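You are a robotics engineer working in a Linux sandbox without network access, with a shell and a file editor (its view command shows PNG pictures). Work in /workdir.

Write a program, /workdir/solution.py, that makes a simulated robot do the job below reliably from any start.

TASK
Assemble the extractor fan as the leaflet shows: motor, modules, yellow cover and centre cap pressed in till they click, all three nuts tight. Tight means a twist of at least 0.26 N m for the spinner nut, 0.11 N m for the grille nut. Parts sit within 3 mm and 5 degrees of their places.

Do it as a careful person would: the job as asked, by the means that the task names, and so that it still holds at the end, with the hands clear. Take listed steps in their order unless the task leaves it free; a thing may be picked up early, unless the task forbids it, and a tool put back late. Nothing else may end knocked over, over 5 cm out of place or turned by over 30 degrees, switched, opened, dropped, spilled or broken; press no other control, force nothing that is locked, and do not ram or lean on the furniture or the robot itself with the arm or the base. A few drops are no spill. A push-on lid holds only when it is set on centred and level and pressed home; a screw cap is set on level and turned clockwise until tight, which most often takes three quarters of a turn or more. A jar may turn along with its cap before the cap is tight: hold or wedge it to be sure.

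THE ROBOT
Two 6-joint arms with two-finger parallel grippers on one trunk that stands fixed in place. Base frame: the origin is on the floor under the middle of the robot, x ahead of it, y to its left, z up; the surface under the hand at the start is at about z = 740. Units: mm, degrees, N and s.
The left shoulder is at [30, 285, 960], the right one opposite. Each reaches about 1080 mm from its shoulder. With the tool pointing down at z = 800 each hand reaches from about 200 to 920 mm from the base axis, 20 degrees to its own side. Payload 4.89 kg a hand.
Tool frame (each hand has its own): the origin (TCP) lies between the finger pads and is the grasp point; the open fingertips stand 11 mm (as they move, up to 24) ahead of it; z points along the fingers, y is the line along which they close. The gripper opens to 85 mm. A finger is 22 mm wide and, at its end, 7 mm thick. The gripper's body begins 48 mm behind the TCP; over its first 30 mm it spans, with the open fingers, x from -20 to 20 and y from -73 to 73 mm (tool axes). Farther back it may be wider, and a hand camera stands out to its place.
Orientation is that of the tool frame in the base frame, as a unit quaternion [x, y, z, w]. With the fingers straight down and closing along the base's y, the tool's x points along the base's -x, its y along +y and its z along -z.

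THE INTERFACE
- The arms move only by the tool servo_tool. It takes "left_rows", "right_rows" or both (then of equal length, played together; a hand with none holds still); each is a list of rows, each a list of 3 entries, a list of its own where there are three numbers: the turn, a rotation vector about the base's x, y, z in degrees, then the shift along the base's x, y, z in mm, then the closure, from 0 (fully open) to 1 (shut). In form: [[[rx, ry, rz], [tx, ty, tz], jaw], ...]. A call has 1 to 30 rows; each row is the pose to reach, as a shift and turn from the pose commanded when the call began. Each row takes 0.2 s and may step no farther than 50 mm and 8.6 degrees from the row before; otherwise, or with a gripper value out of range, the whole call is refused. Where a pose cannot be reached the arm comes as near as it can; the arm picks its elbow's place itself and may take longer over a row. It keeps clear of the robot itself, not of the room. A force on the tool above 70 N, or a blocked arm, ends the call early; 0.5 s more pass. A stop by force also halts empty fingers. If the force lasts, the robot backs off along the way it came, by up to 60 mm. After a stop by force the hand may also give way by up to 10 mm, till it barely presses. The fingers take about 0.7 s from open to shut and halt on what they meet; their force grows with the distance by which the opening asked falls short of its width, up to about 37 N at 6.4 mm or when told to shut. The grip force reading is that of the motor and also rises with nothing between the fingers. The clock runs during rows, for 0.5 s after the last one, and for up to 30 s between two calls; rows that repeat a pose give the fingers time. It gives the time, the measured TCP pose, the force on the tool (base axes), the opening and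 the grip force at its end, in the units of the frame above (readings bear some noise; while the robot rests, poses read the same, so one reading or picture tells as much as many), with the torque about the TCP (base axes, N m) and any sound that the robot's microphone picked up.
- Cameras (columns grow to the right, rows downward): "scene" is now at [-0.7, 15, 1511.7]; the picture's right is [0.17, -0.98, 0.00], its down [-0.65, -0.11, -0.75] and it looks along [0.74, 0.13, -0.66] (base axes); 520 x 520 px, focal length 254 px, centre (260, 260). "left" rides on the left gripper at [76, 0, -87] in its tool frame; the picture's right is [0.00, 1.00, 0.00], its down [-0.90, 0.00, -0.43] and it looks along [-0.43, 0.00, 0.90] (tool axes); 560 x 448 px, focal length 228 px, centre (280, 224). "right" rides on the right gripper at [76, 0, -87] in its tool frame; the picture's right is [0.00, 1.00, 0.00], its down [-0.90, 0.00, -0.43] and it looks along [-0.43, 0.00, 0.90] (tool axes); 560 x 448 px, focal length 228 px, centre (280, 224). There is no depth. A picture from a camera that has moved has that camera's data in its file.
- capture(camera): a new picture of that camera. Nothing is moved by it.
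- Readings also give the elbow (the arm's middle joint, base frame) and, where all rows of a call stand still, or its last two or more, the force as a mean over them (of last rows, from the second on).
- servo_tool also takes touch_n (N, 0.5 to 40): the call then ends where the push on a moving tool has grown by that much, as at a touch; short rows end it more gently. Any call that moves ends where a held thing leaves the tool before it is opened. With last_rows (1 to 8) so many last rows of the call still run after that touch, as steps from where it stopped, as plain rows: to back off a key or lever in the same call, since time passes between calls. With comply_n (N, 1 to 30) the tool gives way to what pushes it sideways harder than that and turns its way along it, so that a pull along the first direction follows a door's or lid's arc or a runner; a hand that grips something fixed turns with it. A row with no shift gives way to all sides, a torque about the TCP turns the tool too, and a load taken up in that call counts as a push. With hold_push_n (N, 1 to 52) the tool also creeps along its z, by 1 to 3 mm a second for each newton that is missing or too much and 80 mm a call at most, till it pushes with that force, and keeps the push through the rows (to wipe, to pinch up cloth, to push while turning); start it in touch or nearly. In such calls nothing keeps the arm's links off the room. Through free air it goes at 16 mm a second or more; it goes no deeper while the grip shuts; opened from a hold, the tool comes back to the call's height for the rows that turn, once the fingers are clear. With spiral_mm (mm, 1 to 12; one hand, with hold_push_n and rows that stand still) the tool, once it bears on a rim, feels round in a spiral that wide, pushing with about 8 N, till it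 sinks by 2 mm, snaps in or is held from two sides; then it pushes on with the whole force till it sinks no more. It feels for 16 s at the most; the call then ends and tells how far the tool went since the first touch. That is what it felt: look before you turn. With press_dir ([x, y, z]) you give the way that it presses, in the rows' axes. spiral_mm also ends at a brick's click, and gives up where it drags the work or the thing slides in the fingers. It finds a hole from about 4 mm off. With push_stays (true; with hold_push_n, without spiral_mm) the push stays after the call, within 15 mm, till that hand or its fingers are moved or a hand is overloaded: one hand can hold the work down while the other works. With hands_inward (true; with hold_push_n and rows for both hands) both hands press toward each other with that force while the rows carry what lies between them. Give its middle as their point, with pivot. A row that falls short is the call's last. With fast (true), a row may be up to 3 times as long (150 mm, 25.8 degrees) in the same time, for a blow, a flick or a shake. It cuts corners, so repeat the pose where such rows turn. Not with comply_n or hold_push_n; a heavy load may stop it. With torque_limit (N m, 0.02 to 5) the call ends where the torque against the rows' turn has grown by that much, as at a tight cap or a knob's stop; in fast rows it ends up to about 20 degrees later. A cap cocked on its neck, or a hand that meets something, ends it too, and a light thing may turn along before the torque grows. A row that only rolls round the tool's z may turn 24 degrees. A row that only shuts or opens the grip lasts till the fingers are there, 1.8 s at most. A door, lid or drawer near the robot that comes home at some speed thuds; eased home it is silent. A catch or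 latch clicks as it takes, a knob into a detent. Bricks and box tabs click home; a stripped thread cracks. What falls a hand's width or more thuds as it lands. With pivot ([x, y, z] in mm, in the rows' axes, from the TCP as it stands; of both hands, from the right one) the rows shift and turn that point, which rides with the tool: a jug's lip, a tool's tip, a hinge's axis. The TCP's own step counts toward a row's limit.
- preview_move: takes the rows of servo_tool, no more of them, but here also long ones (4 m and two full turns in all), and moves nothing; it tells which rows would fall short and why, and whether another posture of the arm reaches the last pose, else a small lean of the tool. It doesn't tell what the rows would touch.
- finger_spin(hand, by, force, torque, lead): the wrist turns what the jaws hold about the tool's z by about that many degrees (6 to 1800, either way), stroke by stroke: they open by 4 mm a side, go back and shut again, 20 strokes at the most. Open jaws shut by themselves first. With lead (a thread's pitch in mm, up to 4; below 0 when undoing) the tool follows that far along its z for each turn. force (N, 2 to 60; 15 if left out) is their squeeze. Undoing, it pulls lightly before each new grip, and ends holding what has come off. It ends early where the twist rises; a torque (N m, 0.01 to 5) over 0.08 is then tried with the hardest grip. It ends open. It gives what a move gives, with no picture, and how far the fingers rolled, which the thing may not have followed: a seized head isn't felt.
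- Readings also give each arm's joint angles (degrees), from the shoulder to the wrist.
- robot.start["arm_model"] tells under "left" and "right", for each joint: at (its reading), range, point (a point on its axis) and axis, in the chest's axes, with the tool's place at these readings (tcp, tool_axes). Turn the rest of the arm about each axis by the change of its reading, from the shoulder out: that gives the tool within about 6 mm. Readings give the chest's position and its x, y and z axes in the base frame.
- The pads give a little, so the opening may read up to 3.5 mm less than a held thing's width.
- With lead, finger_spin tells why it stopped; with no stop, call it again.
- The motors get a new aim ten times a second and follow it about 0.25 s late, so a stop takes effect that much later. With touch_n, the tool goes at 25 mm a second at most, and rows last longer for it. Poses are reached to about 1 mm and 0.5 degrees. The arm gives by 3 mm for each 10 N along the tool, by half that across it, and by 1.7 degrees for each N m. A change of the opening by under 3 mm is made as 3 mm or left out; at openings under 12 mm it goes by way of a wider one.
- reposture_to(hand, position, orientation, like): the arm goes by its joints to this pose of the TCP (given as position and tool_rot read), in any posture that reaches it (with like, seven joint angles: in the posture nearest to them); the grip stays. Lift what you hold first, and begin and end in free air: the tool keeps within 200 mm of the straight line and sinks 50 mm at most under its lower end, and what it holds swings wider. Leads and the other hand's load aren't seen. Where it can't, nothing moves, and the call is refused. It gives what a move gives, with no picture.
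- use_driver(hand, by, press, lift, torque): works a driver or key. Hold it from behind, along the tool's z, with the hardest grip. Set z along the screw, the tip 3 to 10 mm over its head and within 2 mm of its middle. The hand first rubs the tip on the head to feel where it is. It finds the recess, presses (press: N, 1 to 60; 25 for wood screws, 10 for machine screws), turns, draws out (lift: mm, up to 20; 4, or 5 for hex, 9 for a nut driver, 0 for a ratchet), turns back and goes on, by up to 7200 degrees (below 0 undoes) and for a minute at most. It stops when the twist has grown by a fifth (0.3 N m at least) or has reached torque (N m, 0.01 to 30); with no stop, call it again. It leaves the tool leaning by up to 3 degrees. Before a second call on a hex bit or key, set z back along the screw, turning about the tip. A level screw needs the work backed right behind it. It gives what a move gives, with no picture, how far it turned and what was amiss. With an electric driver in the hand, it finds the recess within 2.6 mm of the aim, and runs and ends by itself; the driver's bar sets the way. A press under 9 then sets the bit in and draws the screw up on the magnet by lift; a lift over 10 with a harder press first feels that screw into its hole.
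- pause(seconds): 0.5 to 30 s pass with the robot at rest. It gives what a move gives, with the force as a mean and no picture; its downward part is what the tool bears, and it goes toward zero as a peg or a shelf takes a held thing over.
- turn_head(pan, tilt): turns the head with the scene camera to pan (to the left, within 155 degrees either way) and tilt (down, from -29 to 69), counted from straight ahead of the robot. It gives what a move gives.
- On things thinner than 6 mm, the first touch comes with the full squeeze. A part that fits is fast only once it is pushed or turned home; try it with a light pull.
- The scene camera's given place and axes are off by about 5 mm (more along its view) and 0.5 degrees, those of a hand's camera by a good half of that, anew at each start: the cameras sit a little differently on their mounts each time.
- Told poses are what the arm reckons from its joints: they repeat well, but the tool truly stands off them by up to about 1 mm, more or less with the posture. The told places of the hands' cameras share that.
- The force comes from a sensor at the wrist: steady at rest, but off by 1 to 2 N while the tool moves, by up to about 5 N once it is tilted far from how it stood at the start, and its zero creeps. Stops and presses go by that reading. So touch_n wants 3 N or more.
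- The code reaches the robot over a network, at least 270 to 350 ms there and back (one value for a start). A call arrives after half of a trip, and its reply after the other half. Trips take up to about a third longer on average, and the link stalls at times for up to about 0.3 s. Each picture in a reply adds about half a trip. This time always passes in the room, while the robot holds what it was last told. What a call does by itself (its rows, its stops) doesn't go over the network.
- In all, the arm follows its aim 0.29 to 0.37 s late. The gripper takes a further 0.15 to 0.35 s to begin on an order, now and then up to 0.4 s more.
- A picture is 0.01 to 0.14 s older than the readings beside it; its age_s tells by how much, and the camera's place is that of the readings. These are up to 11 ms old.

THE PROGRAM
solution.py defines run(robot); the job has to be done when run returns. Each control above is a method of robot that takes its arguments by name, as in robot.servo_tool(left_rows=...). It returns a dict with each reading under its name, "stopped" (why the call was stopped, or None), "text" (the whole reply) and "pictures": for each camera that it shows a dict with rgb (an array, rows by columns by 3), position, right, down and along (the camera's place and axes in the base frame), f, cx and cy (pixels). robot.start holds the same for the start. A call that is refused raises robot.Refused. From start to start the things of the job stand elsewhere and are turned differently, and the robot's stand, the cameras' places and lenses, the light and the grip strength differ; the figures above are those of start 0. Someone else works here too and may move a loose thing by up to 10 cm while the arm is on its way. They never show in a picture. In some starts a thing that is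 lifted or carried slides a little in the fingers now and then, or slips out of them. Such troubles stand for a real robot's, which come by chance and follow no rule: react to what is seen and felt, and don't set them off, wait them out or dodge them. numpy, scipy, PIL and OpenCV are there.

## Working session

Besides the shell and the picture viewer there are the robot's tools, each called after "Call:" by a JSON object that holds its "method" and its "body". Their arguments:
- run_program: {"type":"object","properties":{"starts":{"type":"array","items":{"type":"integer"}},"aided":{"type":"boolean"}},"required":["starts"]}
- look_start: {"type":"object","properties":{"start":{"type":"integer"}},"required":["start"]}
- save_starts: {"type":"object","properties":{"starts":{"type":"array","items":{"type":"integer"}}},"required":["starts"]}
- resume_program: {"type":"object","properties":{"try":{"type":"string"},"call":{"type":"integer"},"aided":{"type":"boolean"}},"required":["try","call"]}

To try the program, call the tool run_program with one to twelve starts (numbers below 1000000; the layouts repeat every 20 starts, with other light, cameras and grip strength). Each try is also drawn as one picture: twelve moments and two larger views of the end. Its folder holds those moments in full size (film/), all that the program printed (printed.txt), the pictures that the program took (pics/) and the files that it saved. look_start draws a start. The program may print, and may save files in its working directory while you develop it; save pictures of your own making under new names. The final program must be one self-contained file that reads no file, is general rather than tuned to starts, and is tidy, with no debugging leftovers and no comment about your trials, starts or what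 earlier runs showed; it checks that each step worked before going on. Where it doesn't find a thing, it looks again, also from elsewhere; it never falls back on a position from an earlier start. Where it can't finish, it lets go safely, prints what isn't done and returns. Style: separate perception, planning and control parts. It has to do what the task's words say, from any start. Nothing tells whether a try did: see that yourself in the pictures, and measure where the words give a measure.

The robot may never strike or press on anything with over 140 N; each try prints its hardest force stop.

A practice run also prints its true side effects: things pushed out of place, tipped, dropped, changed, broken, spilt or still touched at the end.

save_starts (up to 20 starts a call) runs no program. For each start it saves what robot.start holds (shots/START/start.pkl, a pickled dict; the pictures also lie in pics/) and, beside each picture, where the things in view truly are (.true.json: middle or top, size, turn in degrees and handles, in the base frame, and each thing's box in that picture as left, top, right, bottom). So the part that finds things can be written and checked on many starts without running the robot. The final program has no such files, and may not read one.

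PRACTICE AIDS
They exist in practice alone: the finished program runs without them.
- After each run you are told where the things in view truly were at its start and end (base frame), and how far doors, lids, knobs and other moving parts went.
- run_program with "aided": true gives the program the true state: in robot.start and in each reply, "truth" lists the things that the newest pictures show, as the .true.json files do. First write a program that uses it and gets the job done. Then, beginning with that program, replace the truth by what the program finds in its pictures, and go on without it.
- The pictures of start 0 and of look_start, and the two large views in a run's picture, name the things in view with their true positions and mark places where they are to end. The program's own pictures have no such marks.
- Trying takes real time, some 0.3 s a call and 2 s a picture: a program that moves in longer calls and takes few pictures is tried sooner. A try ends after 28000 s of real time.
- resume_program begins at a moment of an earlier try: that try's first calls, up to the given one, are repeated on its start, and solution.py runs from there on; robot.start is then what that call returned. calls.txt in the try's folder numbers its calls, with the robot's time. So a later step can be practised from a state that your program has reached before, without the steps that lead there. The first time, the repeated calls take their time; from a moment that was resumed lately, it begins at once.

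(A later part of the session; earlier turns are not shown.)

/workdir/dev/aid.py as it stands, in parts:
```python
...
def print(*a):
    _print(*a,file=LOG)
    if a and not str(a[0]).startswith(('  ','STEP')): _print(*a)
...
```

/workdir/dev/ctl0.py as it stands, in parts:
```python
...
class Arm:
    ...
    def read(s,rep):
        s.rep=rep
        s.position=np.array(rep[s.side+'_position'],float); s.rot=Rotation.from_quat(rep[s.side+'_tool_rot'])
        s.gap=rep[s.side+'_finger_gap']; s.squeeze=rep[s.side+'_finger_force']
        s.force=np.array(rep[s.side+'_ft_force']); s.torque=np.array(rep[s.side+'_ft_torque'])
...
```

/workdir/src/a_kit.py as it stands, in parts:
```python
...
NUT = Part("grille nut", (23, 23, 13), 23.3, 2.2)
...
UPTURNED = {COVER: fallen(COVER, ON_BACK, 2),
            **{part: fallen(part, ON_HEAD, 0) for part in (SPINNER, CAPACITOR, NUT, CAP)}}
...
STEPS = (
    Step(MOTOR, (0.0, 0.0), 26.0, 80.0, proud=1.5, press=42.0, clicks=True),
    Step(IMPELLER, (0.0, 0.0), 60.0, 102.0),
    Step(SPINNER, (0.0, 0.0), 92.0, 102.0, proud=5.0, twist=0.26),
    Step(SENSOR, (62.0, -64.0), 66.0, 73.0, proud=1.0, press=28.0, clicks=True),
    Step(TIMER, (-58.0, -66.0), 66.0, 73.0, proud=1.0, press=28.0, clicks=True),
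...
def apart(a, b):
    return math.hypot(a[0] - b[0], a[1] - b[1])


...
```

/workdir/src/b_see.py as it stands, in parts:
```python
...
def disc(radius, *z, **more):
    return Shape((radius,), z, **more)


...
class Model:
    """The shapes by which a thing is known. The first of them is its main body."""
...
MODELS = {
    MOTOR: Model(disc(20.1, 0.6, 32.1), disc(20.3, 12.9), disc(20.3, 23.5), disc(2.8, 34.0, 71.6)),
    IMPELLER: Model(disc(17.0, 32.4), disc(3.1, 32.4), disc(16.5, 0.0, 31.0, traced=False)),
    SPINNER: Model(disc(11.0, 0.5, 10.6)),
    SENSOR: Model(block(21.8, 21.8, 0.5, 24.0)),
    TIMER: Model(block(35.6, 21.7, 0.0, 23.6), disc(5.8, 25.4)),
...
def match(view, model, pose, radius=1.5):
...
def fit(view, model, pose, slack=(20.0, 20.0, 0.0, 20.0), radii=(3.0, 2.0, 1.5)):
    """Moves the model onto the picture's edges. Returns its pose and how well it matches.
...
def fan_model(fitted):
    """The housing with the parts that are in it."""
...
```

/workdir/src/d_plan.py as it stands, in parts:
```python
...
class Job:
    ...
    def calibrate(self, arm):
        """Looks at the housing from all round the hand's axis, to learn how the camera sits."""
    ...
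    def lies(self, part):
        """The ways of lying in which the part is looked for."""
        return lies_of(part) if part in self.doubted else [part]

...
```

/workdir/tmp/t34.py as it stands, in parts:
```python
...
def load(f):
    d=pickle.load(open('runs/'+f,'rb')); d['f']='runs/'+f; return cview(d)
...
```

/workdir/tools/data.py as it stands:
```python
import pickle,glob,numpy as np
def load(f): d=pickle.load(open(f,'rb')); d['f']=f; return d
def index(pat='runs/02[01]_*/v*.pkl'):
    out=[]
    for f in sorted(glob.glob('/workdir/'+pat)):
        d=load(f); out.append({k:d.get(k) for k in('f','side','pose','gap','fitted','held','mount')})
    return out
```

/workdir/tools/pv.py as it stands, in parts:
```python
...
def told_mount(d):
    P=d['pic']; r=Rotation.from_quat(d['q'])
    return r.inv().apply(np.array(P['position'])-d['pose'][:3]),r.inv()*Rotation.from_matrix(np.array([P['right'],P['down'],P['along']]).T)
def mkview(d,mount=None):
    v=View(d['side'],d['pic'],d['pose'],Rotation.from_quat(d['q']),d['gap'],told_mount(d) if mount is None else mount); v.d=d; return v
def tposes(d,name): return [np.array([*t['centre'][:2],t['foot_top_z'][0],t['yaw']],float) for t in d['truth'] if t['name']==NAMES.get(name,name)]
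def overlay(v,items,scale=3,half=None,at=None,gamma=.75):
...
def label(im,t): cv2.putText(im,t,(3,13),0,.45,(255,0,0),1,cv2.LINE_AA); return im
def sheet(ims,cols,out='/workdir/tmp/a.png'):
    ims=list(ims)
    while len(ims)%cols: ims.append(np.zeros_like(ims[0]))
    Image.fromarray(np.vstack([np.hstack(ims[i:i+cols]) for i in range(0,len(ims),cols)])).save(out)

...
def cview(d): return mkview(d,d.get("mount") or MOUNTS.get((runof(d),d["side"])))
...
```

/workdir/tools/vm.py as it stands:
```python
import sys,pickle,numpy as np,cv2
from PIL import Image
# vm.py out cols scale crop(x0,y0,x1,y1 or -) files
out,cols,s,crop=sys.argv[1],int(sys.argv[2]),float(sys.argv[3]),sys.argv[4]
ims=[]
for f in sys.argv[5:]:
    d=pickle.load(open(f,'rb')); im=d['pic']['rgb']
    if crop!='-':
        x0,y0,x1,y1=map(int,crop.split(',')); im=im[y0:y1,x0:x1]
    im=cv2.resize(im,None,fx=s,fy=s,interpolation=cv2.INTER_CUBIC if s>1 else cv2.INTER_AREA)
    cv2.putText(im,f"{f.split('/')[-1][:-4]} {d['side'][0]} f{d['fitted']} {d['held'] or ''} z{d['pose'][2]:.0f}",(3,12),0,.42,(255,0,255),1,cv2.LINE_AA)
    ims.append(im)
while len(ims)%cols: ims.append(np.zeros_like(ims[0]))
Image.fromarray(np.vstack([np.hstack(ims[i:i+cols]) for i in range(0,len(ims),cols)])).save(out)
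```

```bash
cd /workdir; cat > tmp/t35.py <<'E'
exec(open('/workdir/tools/pv.py').read())
import re,multiprocessing as mp
def jobs():
    for run in sorted(glob.glob('runs/02[27]_*')):
        L=open(run+'/log.txt').read().split('\n'); looks=[]
        for l in L:
            m=re.match(r'  #(\d+) look',l)
            if m: looks.append(int(m[1]))
            if 'EYES calibrate' in l: yield run,looks[-4:],l
def work(j):
    run,ns,l=j; D=[pickle.load(open(f'{run}/v{n:03d}.pkl','rb')) for n in ns]
    V=[mkview(d) for d in D]; h=tposes(D[-1],'fan housing')[0]; model=fan_model(STEPS[:D[0]['fitted']])
    m0=told_mount(D[0]); mount,pose,score=calibrate(V,model,h+(1,-1,0,.3),m0)
    sc=[match(v,model,pose).score for v in V]
    return f"{run[5:]} {D[0]['side'][0]} f{D[0]['fitted']} d={np.round(mount[0]-m0[0],1)} r={np.round((mount[1]*m0[1].inv()).as_rotvec(degrees=True),2)[:2]} e={np.round(pose-h,1)[[0,1,3]]} {np.round(sc,2)} {'FAILED' if '(None' in l else ''}"
with mp.Pool(2) as p:
    for r in p.map(work,list(jobs())): print(r)
E
time ./py tmp/t35.py; ./py tools/vm.py tmp/a.png 2 1.1 - runs/027_start45/v110.pkl runs/027_start45/v112.pkl runs/027_start45/v114.pkl runs/027_start45/v116.pkl
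```

```text
022_start23 r f0 d=[-3.3 -1.5 -5.7] r=[-0.08  0.31] e=[0.4 0.1 0. ] [0.61 0.64 0.63 0.61] 
022_start23 l f7 d=[-4.7  0.   4.9] r=[ 0.16 -0.  ] e=[0.4 0.1 0.5] [0.69 0.7  0.73 0.7 ] 
022_start25 r f0 d=[ 3.6 -2.7 -6.7] r=[-0.23 -0.06] e=[ 0.  -0.2  0.1] [0.72 0.71 0.75 0.76] 
022_start25 l f4 d=[ 2.4 -2.3 -2.3] r=[-0.12 -0.08] e=[-0.4 -0.2  0.5] [0.62 0.64 0.65 0.64] 
022_start35 r f0 d=[ 1.3 -0.6 -0.8] r=[-0.17 -0.01] e=[-0.1  0.2  0.2] [0.76 0.77 0.79 0.81] 
022_start35 l f7 d=[-3.8 -1.   2.9] r=[ 0.01 -0.26] e=[-0.4 -0.4  0.4] [0.74 0.71 0.73 0.74] 
022_start38 r f0 d=[-0.8 -0.4 -3.9] r=[-0.12 -0.17] e=[-0.8  0.1 -0.3] [0.7  0.72 0.72 0.73] 
022_start38 l f7 d=[-3.2 -0.1  0.6] r=[-0.07  0.06] e=[-0.3 -0.   0. ] [0.75 0.76 0.71 0.78] 
022_start39 r f0 d=[ 0.3  2.8 -1.6] r=[-0.09  0.31] e=[ 1.2 -0.4 -0.5] [0.65 0.65 0.64 0.64] 
022_start39 l f3 d=[-2.8 -3.2  2.6] r=[-0.09  0.17] e=[-0.4 -0.3  0.1] [0.64 0.65 0.64 0.66] 
022_start40 r f0 d=[ 0.2 -0.1 -5. ] r=[-0.24 -0.31] e=[ 0.1  0.4 -0.2] [0.57 0.62 0.66 0.63] 
022_start40 l f1 d=[ 5.4 -0.4 -2.5] r=[-0.31  0.15] e=[-0.1 -0.5  0.2] [0.66 0.64 0.69 0.71] 
022_start44 r f0 d=[ 1.6  0.2 -0.1] r=[-0.03 -0.09] e=[ 1.  -0.3 -0.3] [0.71 0.71 0.74 0.73] 
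022_start44 l f1 d=[-0.2 -0.4  0.2] r=[-0.04  0.19] e=[-0.3  0.6 -0.2] [0.69 0.67 0.71 0.72] 
022_start47 r f0 d=[ 2.7 -1.3  2.3] r=[ 0.05 -0.2 ] e=[ 0.6 -0.1  0.1] [0.63 0.64 0.71 0.7 ] 
022_start47 l f7 d=[-2.2 -3.6  3.5] r=[-0.22 -0.31] e=[-0.2 -0.4  0.5] [0.66 0.56 0.66 0.65] 
022_start48 r f0 d=[ 0.  -3.7 -3.9] r=[0.04 0.08] e=[-0.8 -0.1  0.5] [0.76 0.76 0.77 0.78] 
022_start48 l f7 d=[ 0.7  1.4 -2. ] r=[0.02 0.03] e=[0.1 0.4 0.1] [0.61 0.63 0.67 0.68] 
022_start51 r f0 d=[-0.5 -0.6 -1.5] r=[-0.    0.31] e=[-0.  -0.1 -0.2] [0.62 0.63 0.67 0.62] 
022_start51 l f0 d=[ 1.6  0.5 -4.1] r=[0.24 0.25] e=[-0.7 -0.6 -0. ] [0.74 0.74 0.74 0.77] 
022_start52 r f0 d=[ 1.4 -2.6 -7.8] r=[0.11 0.31] e=[ 0.8 -0.1 -0. ] [0.67 0.74 0.69 0.73] 
022_start52 l f7 d=[ 3.  -0.1  5.4] r=[-0.15 -0.22] e=[-0.   1.2 -0.2] [0.71 0.71 0.75 0.77] 
022_start56 r f0 d=[-5.5 -0.6  3. ] r=[-0.27  0.1 ] e=[-0.6  1.3 -0.2] [0.64 0.66 0.65 0.61] 
022_start56 l f4 d=[ 1.5  0.6 -5. ] r=[-0.21  0.1 ] e=[-0.1 -0.1  0.5] [0.71 0.75 0.79 0.77] 
027_start30 r f0 d=[ 0.4 -0.8 -2.7] r=[-0.1  -0.29] e=[0.  0.2 0.2] [0.61 0.71 0.68 0.66] 
027_start30 l f7 d=[-0.4 -0.7 -1. ] r=[-0.06 -0.26] e=[ 0.4 -0.2 -0.3] [0.71 0.69 0.74 0.73] 
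027_start39 r f0 d=[-0.1  2.5 -2. ] r=[-0.19  0.31] e=[ 1.1 -0.2 -0.5] [0.65 0.66 0.65 0.64] 
027_start39 l f3 d=[-2.1 -2.6  2.2] r=[0.21 0.08] e=[-0.4 -0.9  0.2] [0.61 0.59 0.65 0.65] 
027_start41 r f0 d=[-1.7  0.2  0.6] r=[0.25 0.1 ] e=[-0.1 -0.2 -0.3] [0.74 0.72 0.76 0.77] 
027_start42 r f0 d=[0.6 0.1 0. ] r=[-0.27  0.05] e=[-0.7  0.  -0.2] [0.73 0.75 0.78 0.79] 
027_start42 l f2 d=[ 1.7 -3.4 -3.2] r=[ 0.09 -0.07] e=[-0.7 -0.7  0.1] [0.7  0.7  0.72 0.77] 
027_start43 r f0 d=[-2.  -3.8  1.7] r=[-0.14  0.37] e=[ 0.2 -0.5  0.6] [0.71 0.72 0.7  0.73] 
027_start43 l f5 d=[-1.   0.2  5.9] r=[ 0.01 -0.12] e=[-1.5 -0.8  0.2] [0.57 0.56 0.59 0.56] 
027_start45 r f0 d=[ 0.4 -1.6 -6.4] r=[ 0.2  -0.08] e=[ 0.7 -0.9  0.2] [0.61 0.64 0.65 0.64] 
027_start45 l f3 d=[ 1.  -3.1  2.9] r=[-0.43  0.15] e=[-0.4 -0.3 -0.7] [0.62 0.64 0.63 0.61] FAILED
027_start45 l f3 d=[ 2.3 -3.6  3.8] r=[-0.55 -0.34] e=[-0.3  0.  -0.6] [0.61 0.64 0.63 0.6 ] 
027_start48 r f0 d=[-0.1 -3.9 -3.9] r=[0.01 0.02] e=[-0.9 -0.1  0.5] [0.75 0.76 0.77 0.77] 
027_start48 l f2 d=[ 1.2  1.2 -2. ] r=[ 0.01 -0.02] e=[ 0.1 -0.2  0.1] [0.67 0.67 0.69 0.71] 
027_start56 r f0 d=[-5.1  0.1  3.2] r=[-0.02 -0.  ] e=[-0.5  1.4 -0.2] [0.66 0.66 0.67 0.67] 
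027_start56 l f4 d=[ 1.2  0.7 -5. ] r=[-0.14  0.21] e=[-0.4  0.1  0.4] [0.71 0.74 0.78 0.77] 
real	3m43.920s
user	6m32.841s
sys	0m28.330s
```

View /workdir/tmp/a.png

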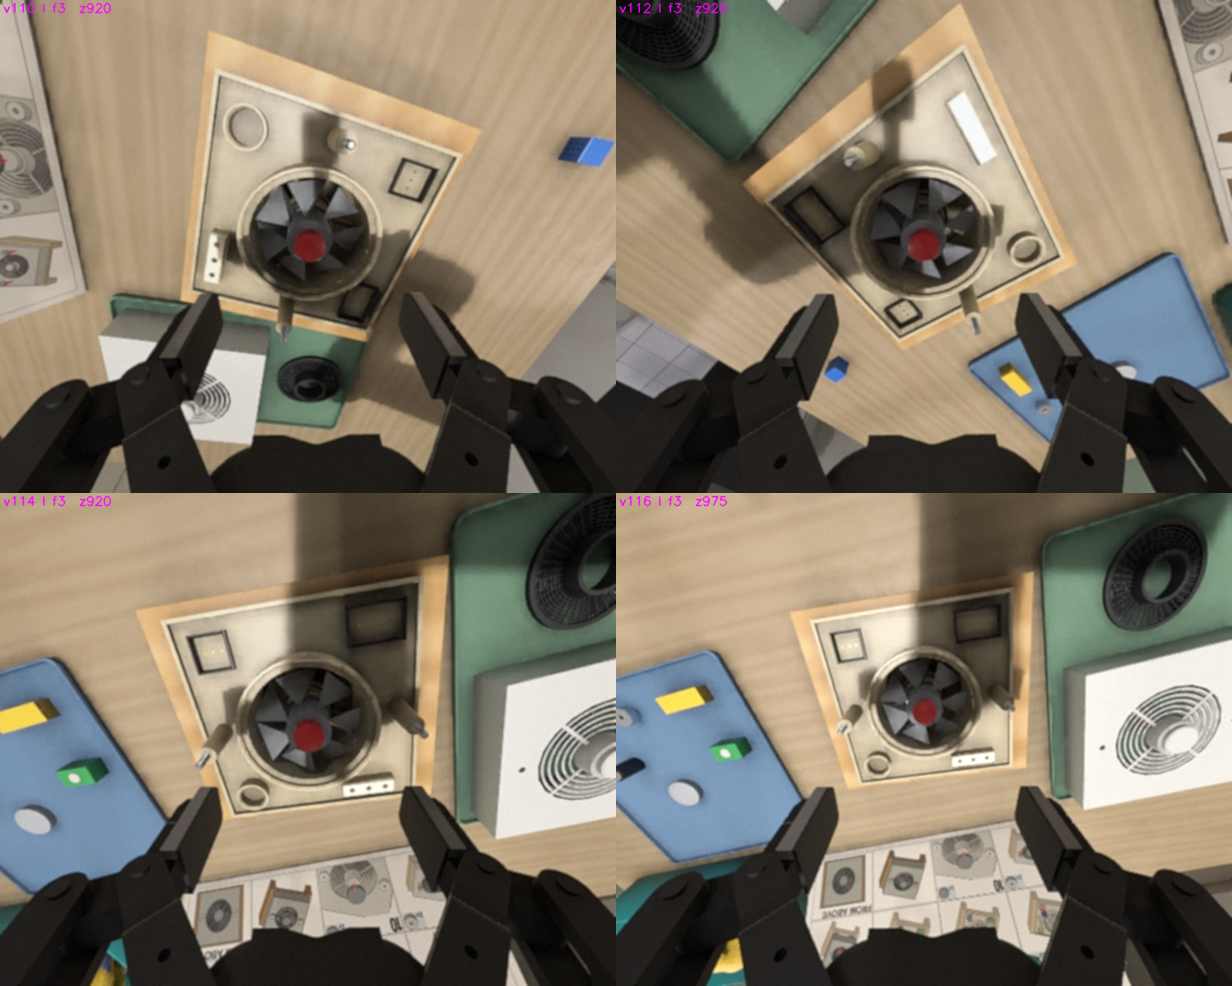

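```bash
cd /workdir; cat > tmp/t36.py <<'E'
exec(open('/workdir/tools/pv.py').read())
R=pickle.load(open('tmp/lies.pkl','rb'))
def load(f):
    d=pickle.load(open('runs/'+f,'rb')); d['f']='runs/'+f; return cview(d)
H=[f for f,n,t,s,o in R if n=='grille nut' and t>170]+[f'027_start45/v{n}.pkl' for n in (340,342,351,354)]
V=[load(f) for f in H]; lie=UPTURNED[NUT]
def at(v):
    T=[t for t in v.d['truth'] if t['name']=='grille nut' and apart(t['centre'],v.hand)<20]
    return np.array([*T[0]['centre'][:2],T[0]['foot_top_z'][0],0.]) if T else np.array([*v.hand[:2],740.,0])
def mk(p): return Model(disc(p[0],p[1],p[2]),disc(p[3],p[2],p[4]),disc(p[5],p[4]))
def best(v,m):
    return max((fit(v,m,at(v)+(dx,dy,0,0)) for dx in(-1.5,1.5) for dy in (-1.5,1.5)),key=lambda r:r[1].score)
p=np.array([12.,0.3,9.8,7.7,13.2,2.9])
def sc(p): return np.mean([best(v,mk(p))[1].score for v in V])
b=sc(p); print(b)
for step in (.5,.25):
    for i in range(6):
        for s in (-1,1):
            while True:
                q=p.copy(); q[i]+=s*step; c=sc(q)
                if c>b+.001: p,b=q,c
                else: break
    print(p,b)
ims=[]
for v in V:
    pose,m=best(v,mk(p)); u=best(v,MODELS[NUT])
    ims.append(label(overlay(v,[],4,28,pose+(0,0,8,0)),f"{m.score:.2f} up {u[1].score:.2f}"))
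for v in V:
    pose,m=best(v,mk(p))
    ims.append(label(overlay(v,[(mk(p),pose)],4,28,pose+(0,0,8,0)),f"{match(v,Model(disc(p[3],p[4])),pose).score:.2f}"))
sheet(ims,5)
E
./py tmp/t36.py
```

```text
0.42922450754176716
[12.   0.3 11.3  8.2 13.7  2.9] 0.47876383834680203
[12.   1.8 11.3  8.2 13.7  2.9] 0.4899310345135136
```

View /workdir/tmp/a.png

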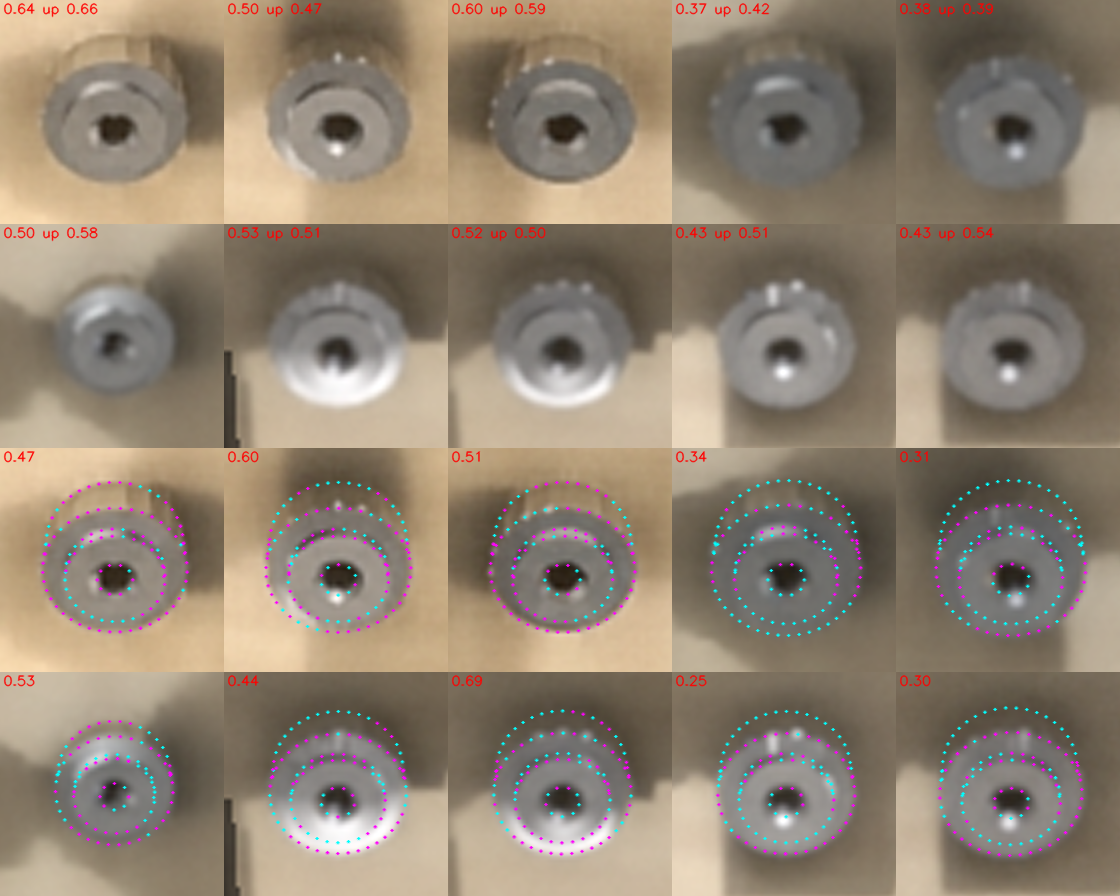

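```bash
cd /workdir && wc -l src/*.py && cat src/a_kit.py && cat tools/build.sh && cat tools/ed.py
```

```text
  134 src/a_kit.py
  560 src/b_see.py
  246 src/c_control.py
  519 src/d_plan.py
 1459 total
"""Assembles the extractor fan in the order of its leaflet.

The file has four parts: the kit (sizes and steps), perception, control and planning.
Lengths are in mm and angles in degrees. The fingers always point straight down, so a pose is
(x, y, z, yaw); the z of a part is that of its underside.
"""
import copy
import math
from dataclasses import dataclass, replace

import cv2
import numpy as np
from scipy.spatial.transform import Rotation

# ======================================================================================
# The kit
# ======================================================================================

TABLE = 740.0
TRAY = TABLE + 4.0
STUD_TOP = TABLE + 124.0
PITCH = 0.8


@dataclass(frozen=True)
class Part:
    name: str
    size: tuple       # length, breadth and height
    width: float      # between the fingers
    grip: float       # fingertips above its underside
    ways: int = 0     # ways round in which it fits; 0 if it is round
    sides: int = 0    # ways in which the fingers can take it; 0 if any

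    @property
    def upright(self):
        return self

    def turn_between(self, yaw, other):
        """The least turn from the one yaw to one at which the part looks as at the other."""
        return wrap(other - yaw, 360.0 / self.ways) if self.ways else 0.0


MOTOR = Part("motor", (40, 40, 76), 6.0, 36.0)
IMPELLER = Part("impeller", (86, 86, 32), 32.5, 18.0)
SPINNER = Part("spinner nut", (22, 22, 13), 21.6, 2.2)
SENSOR = Part("humidity sensor", (22, 22, 24), 22.0, 9.0, ways=4, sides=4)
TIMER = Part("timer", (36, 22, 24), 22.0, 9.0, ways=2, sides=2)
CAPACITOR = Part("capacitor", (22, 22, 32), 22.0, 13.0)
COVER = Part("terminal cover", (55, 21, 17), 21.0, 6.0, ways=2, sides=2)
SCREEN = Part("insect screen", (100, 100, 19.5), 44.0, 7.0)
GRILLE = Part("grille", (188, 188, 68), 42.0, 49.8, ways=2)
NUT = Part("grille nut", (23, 23, 13), 23.3, 2.2)
CAP = Part("centre cap", (42, 42, 12.3), 42.0, 2.0)


@dataclass(frozen=True)
class Fallen(Part):
    """A part that has fallen over, placed so that tipping it towards its x sets it up."""
    part: Part = None
    angles: tuple = ()    # how it is turned from upright: about z, then about y

    @property
    def upright(self):
        return self.part


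def fallen(part, angles, ways):
    """The part turned by these angles. It looks alike when it lies round in so many ways."""
    size = tuple(np.abs(Rotation.from_euler("zy", angles, degrees=True).apply(part.size)).round(1))
    return Fallen(part.name, size, size[1], max(size[2] / 2 - 6.0, 2.2), ways, ways and max(ways, 2),
                  part, angles)


ON_SIDE, ON_HEAD, ON_LONG_SIDE, ON_BACK = (0, -90), (0, 180), (90, -90), (90, 180)
UPTURNED = {COVER: fallen(COVER, ON_BACK, 2),
            **{part: fallen(part, ON_HEAD, 0) for part in (SPINNER, CAPACITOR, NUT, CAP)}}
FALLEN = (*UPTURNED.values(),
          fallen(MOTOR, ON_SIDE, 1), fallen(SENSOR, ON_HEAD, 4), fallen(TIMER, ON_BACK, 2),
          *(fallen(part, ON_SIDE, 2) for part in (SPINNER, TIMER, CAPACITOR, NUT)),
          *(fallen(part, ON_LONG_SIDE, 2) for part in (TIMER, COVER)))


def lies_of(part):
    """The ways in which the part may come to lie when it falls."""
    return [part] + [lie for lie in FALLEN if lie.upright is part]


@dataclass(frozen=True)
class Step:
    part: Part
    place: tuple          # x and y in the housing's frame
    seat: float           # underside above the table when it is home
    entry: float          # underside above the table where it can first meet the housing
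    proud: float = 0.0    # how far above its seat it rests before it is pressed or screwed
    press: float = 0.0    # N
    clicks: bool = False
    twist: float = 0.0    # N m that count as tight


STEPS = (
    Step(MOTOR, (0.0, 0.0), 26.0, 80.0, proud=1.5, press=42.0, clicks=True),
    Step(IMPELLER, (0.0, 0.0), 60.0, 102.0),
    Step(SPINNER, (0.0, 0.0), 92.0, 102.0, proud=5.0, twist=0.26),
    Step(SENSOR, (62.0, -64.0), 66.0, 73.0, proud=1.0, press=28.0, clicks=True),
    Step(TIMER, (-58.0, -66.0), 66.0, 73.0, proud=1.0, press=28.0, clicks=True),
    Step(CAPACITOR, (62.0, 64.0), 66.0, 76.0, press=25.0),
    Step(COVER, (-45.0, 70.0), 66.0, 79.0, proud=1.2, press=36.0, clicks=True),
    Step(SCREEN, (0.0, 0.0), 86.0, 105.0),
    Step(GRILLE, (0.0, 0.0), 62.0, 124.0),
    Step(NUT, (73.0, 0.0), 111.0, 124.0, proud=5.0, twist=0.11),
    Step(NUT, (-73.0, 0.0), 111.0, 124.0, proud=5.0, twist=0.11),
    Step(CAP, (0.0, 0.0), 124.0, 130.0, proud=1.7, press=28.0, clicks=True),
)


def wrap(angle, period=360.0):
    return (angle + period / 2) % period - period / 2


def turned(vector, yaw):
    """The x and y of a vector, turned about the vertical."""
    c, s = math.cos(math.radians(yaw)), math.sin(math.radians(yaw))
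    return np.array([c * vector[0] - s * vector[1], s * vector[0] + c * vector[1]])


def apart(a, b):
    return math.hypot(a[0] - b[0], a[1] - b[1])


def tip_lead(opening):
    """How far the fingertips stand ahead of the TCP: they swing on an arc as they close."""
    return math.sqrt(57.3 ** 2 - (opening / 2 - 5.2) ** 2) - 32.5


#!/bin/bash
cd /workdir
case "$1" in
 log) cat src/a_kit.py src/b_see.py src/c_control.py src/d_plan.py dev/aid.py $2;;
 *) cat src/a_kit.py src/b_see.py src/c_control.py src/d_plan.py;;
esac > solution.py
python3 -c "import ast;ast.parse(open('solution.py').read())"; wc -l solution.py
def sub(path,pairs):
    s=open(path).read()
    for a,b in pairs:
        assert s.count(a)==1,(path,a,s.count(a))
        s=s.replace(a,b)
    open(path,'w').write(s)
def between(path,a,b,new):
    s=open(path).read(); i=s.index(a); j=s.index(b,i) if b else len(s); open(path,'w').write(s[:i]+new+s[j:])
A,B,C,P='src/a_kit.py','src/b_see.py','src/c_control.py','src/d_plan.py'
```

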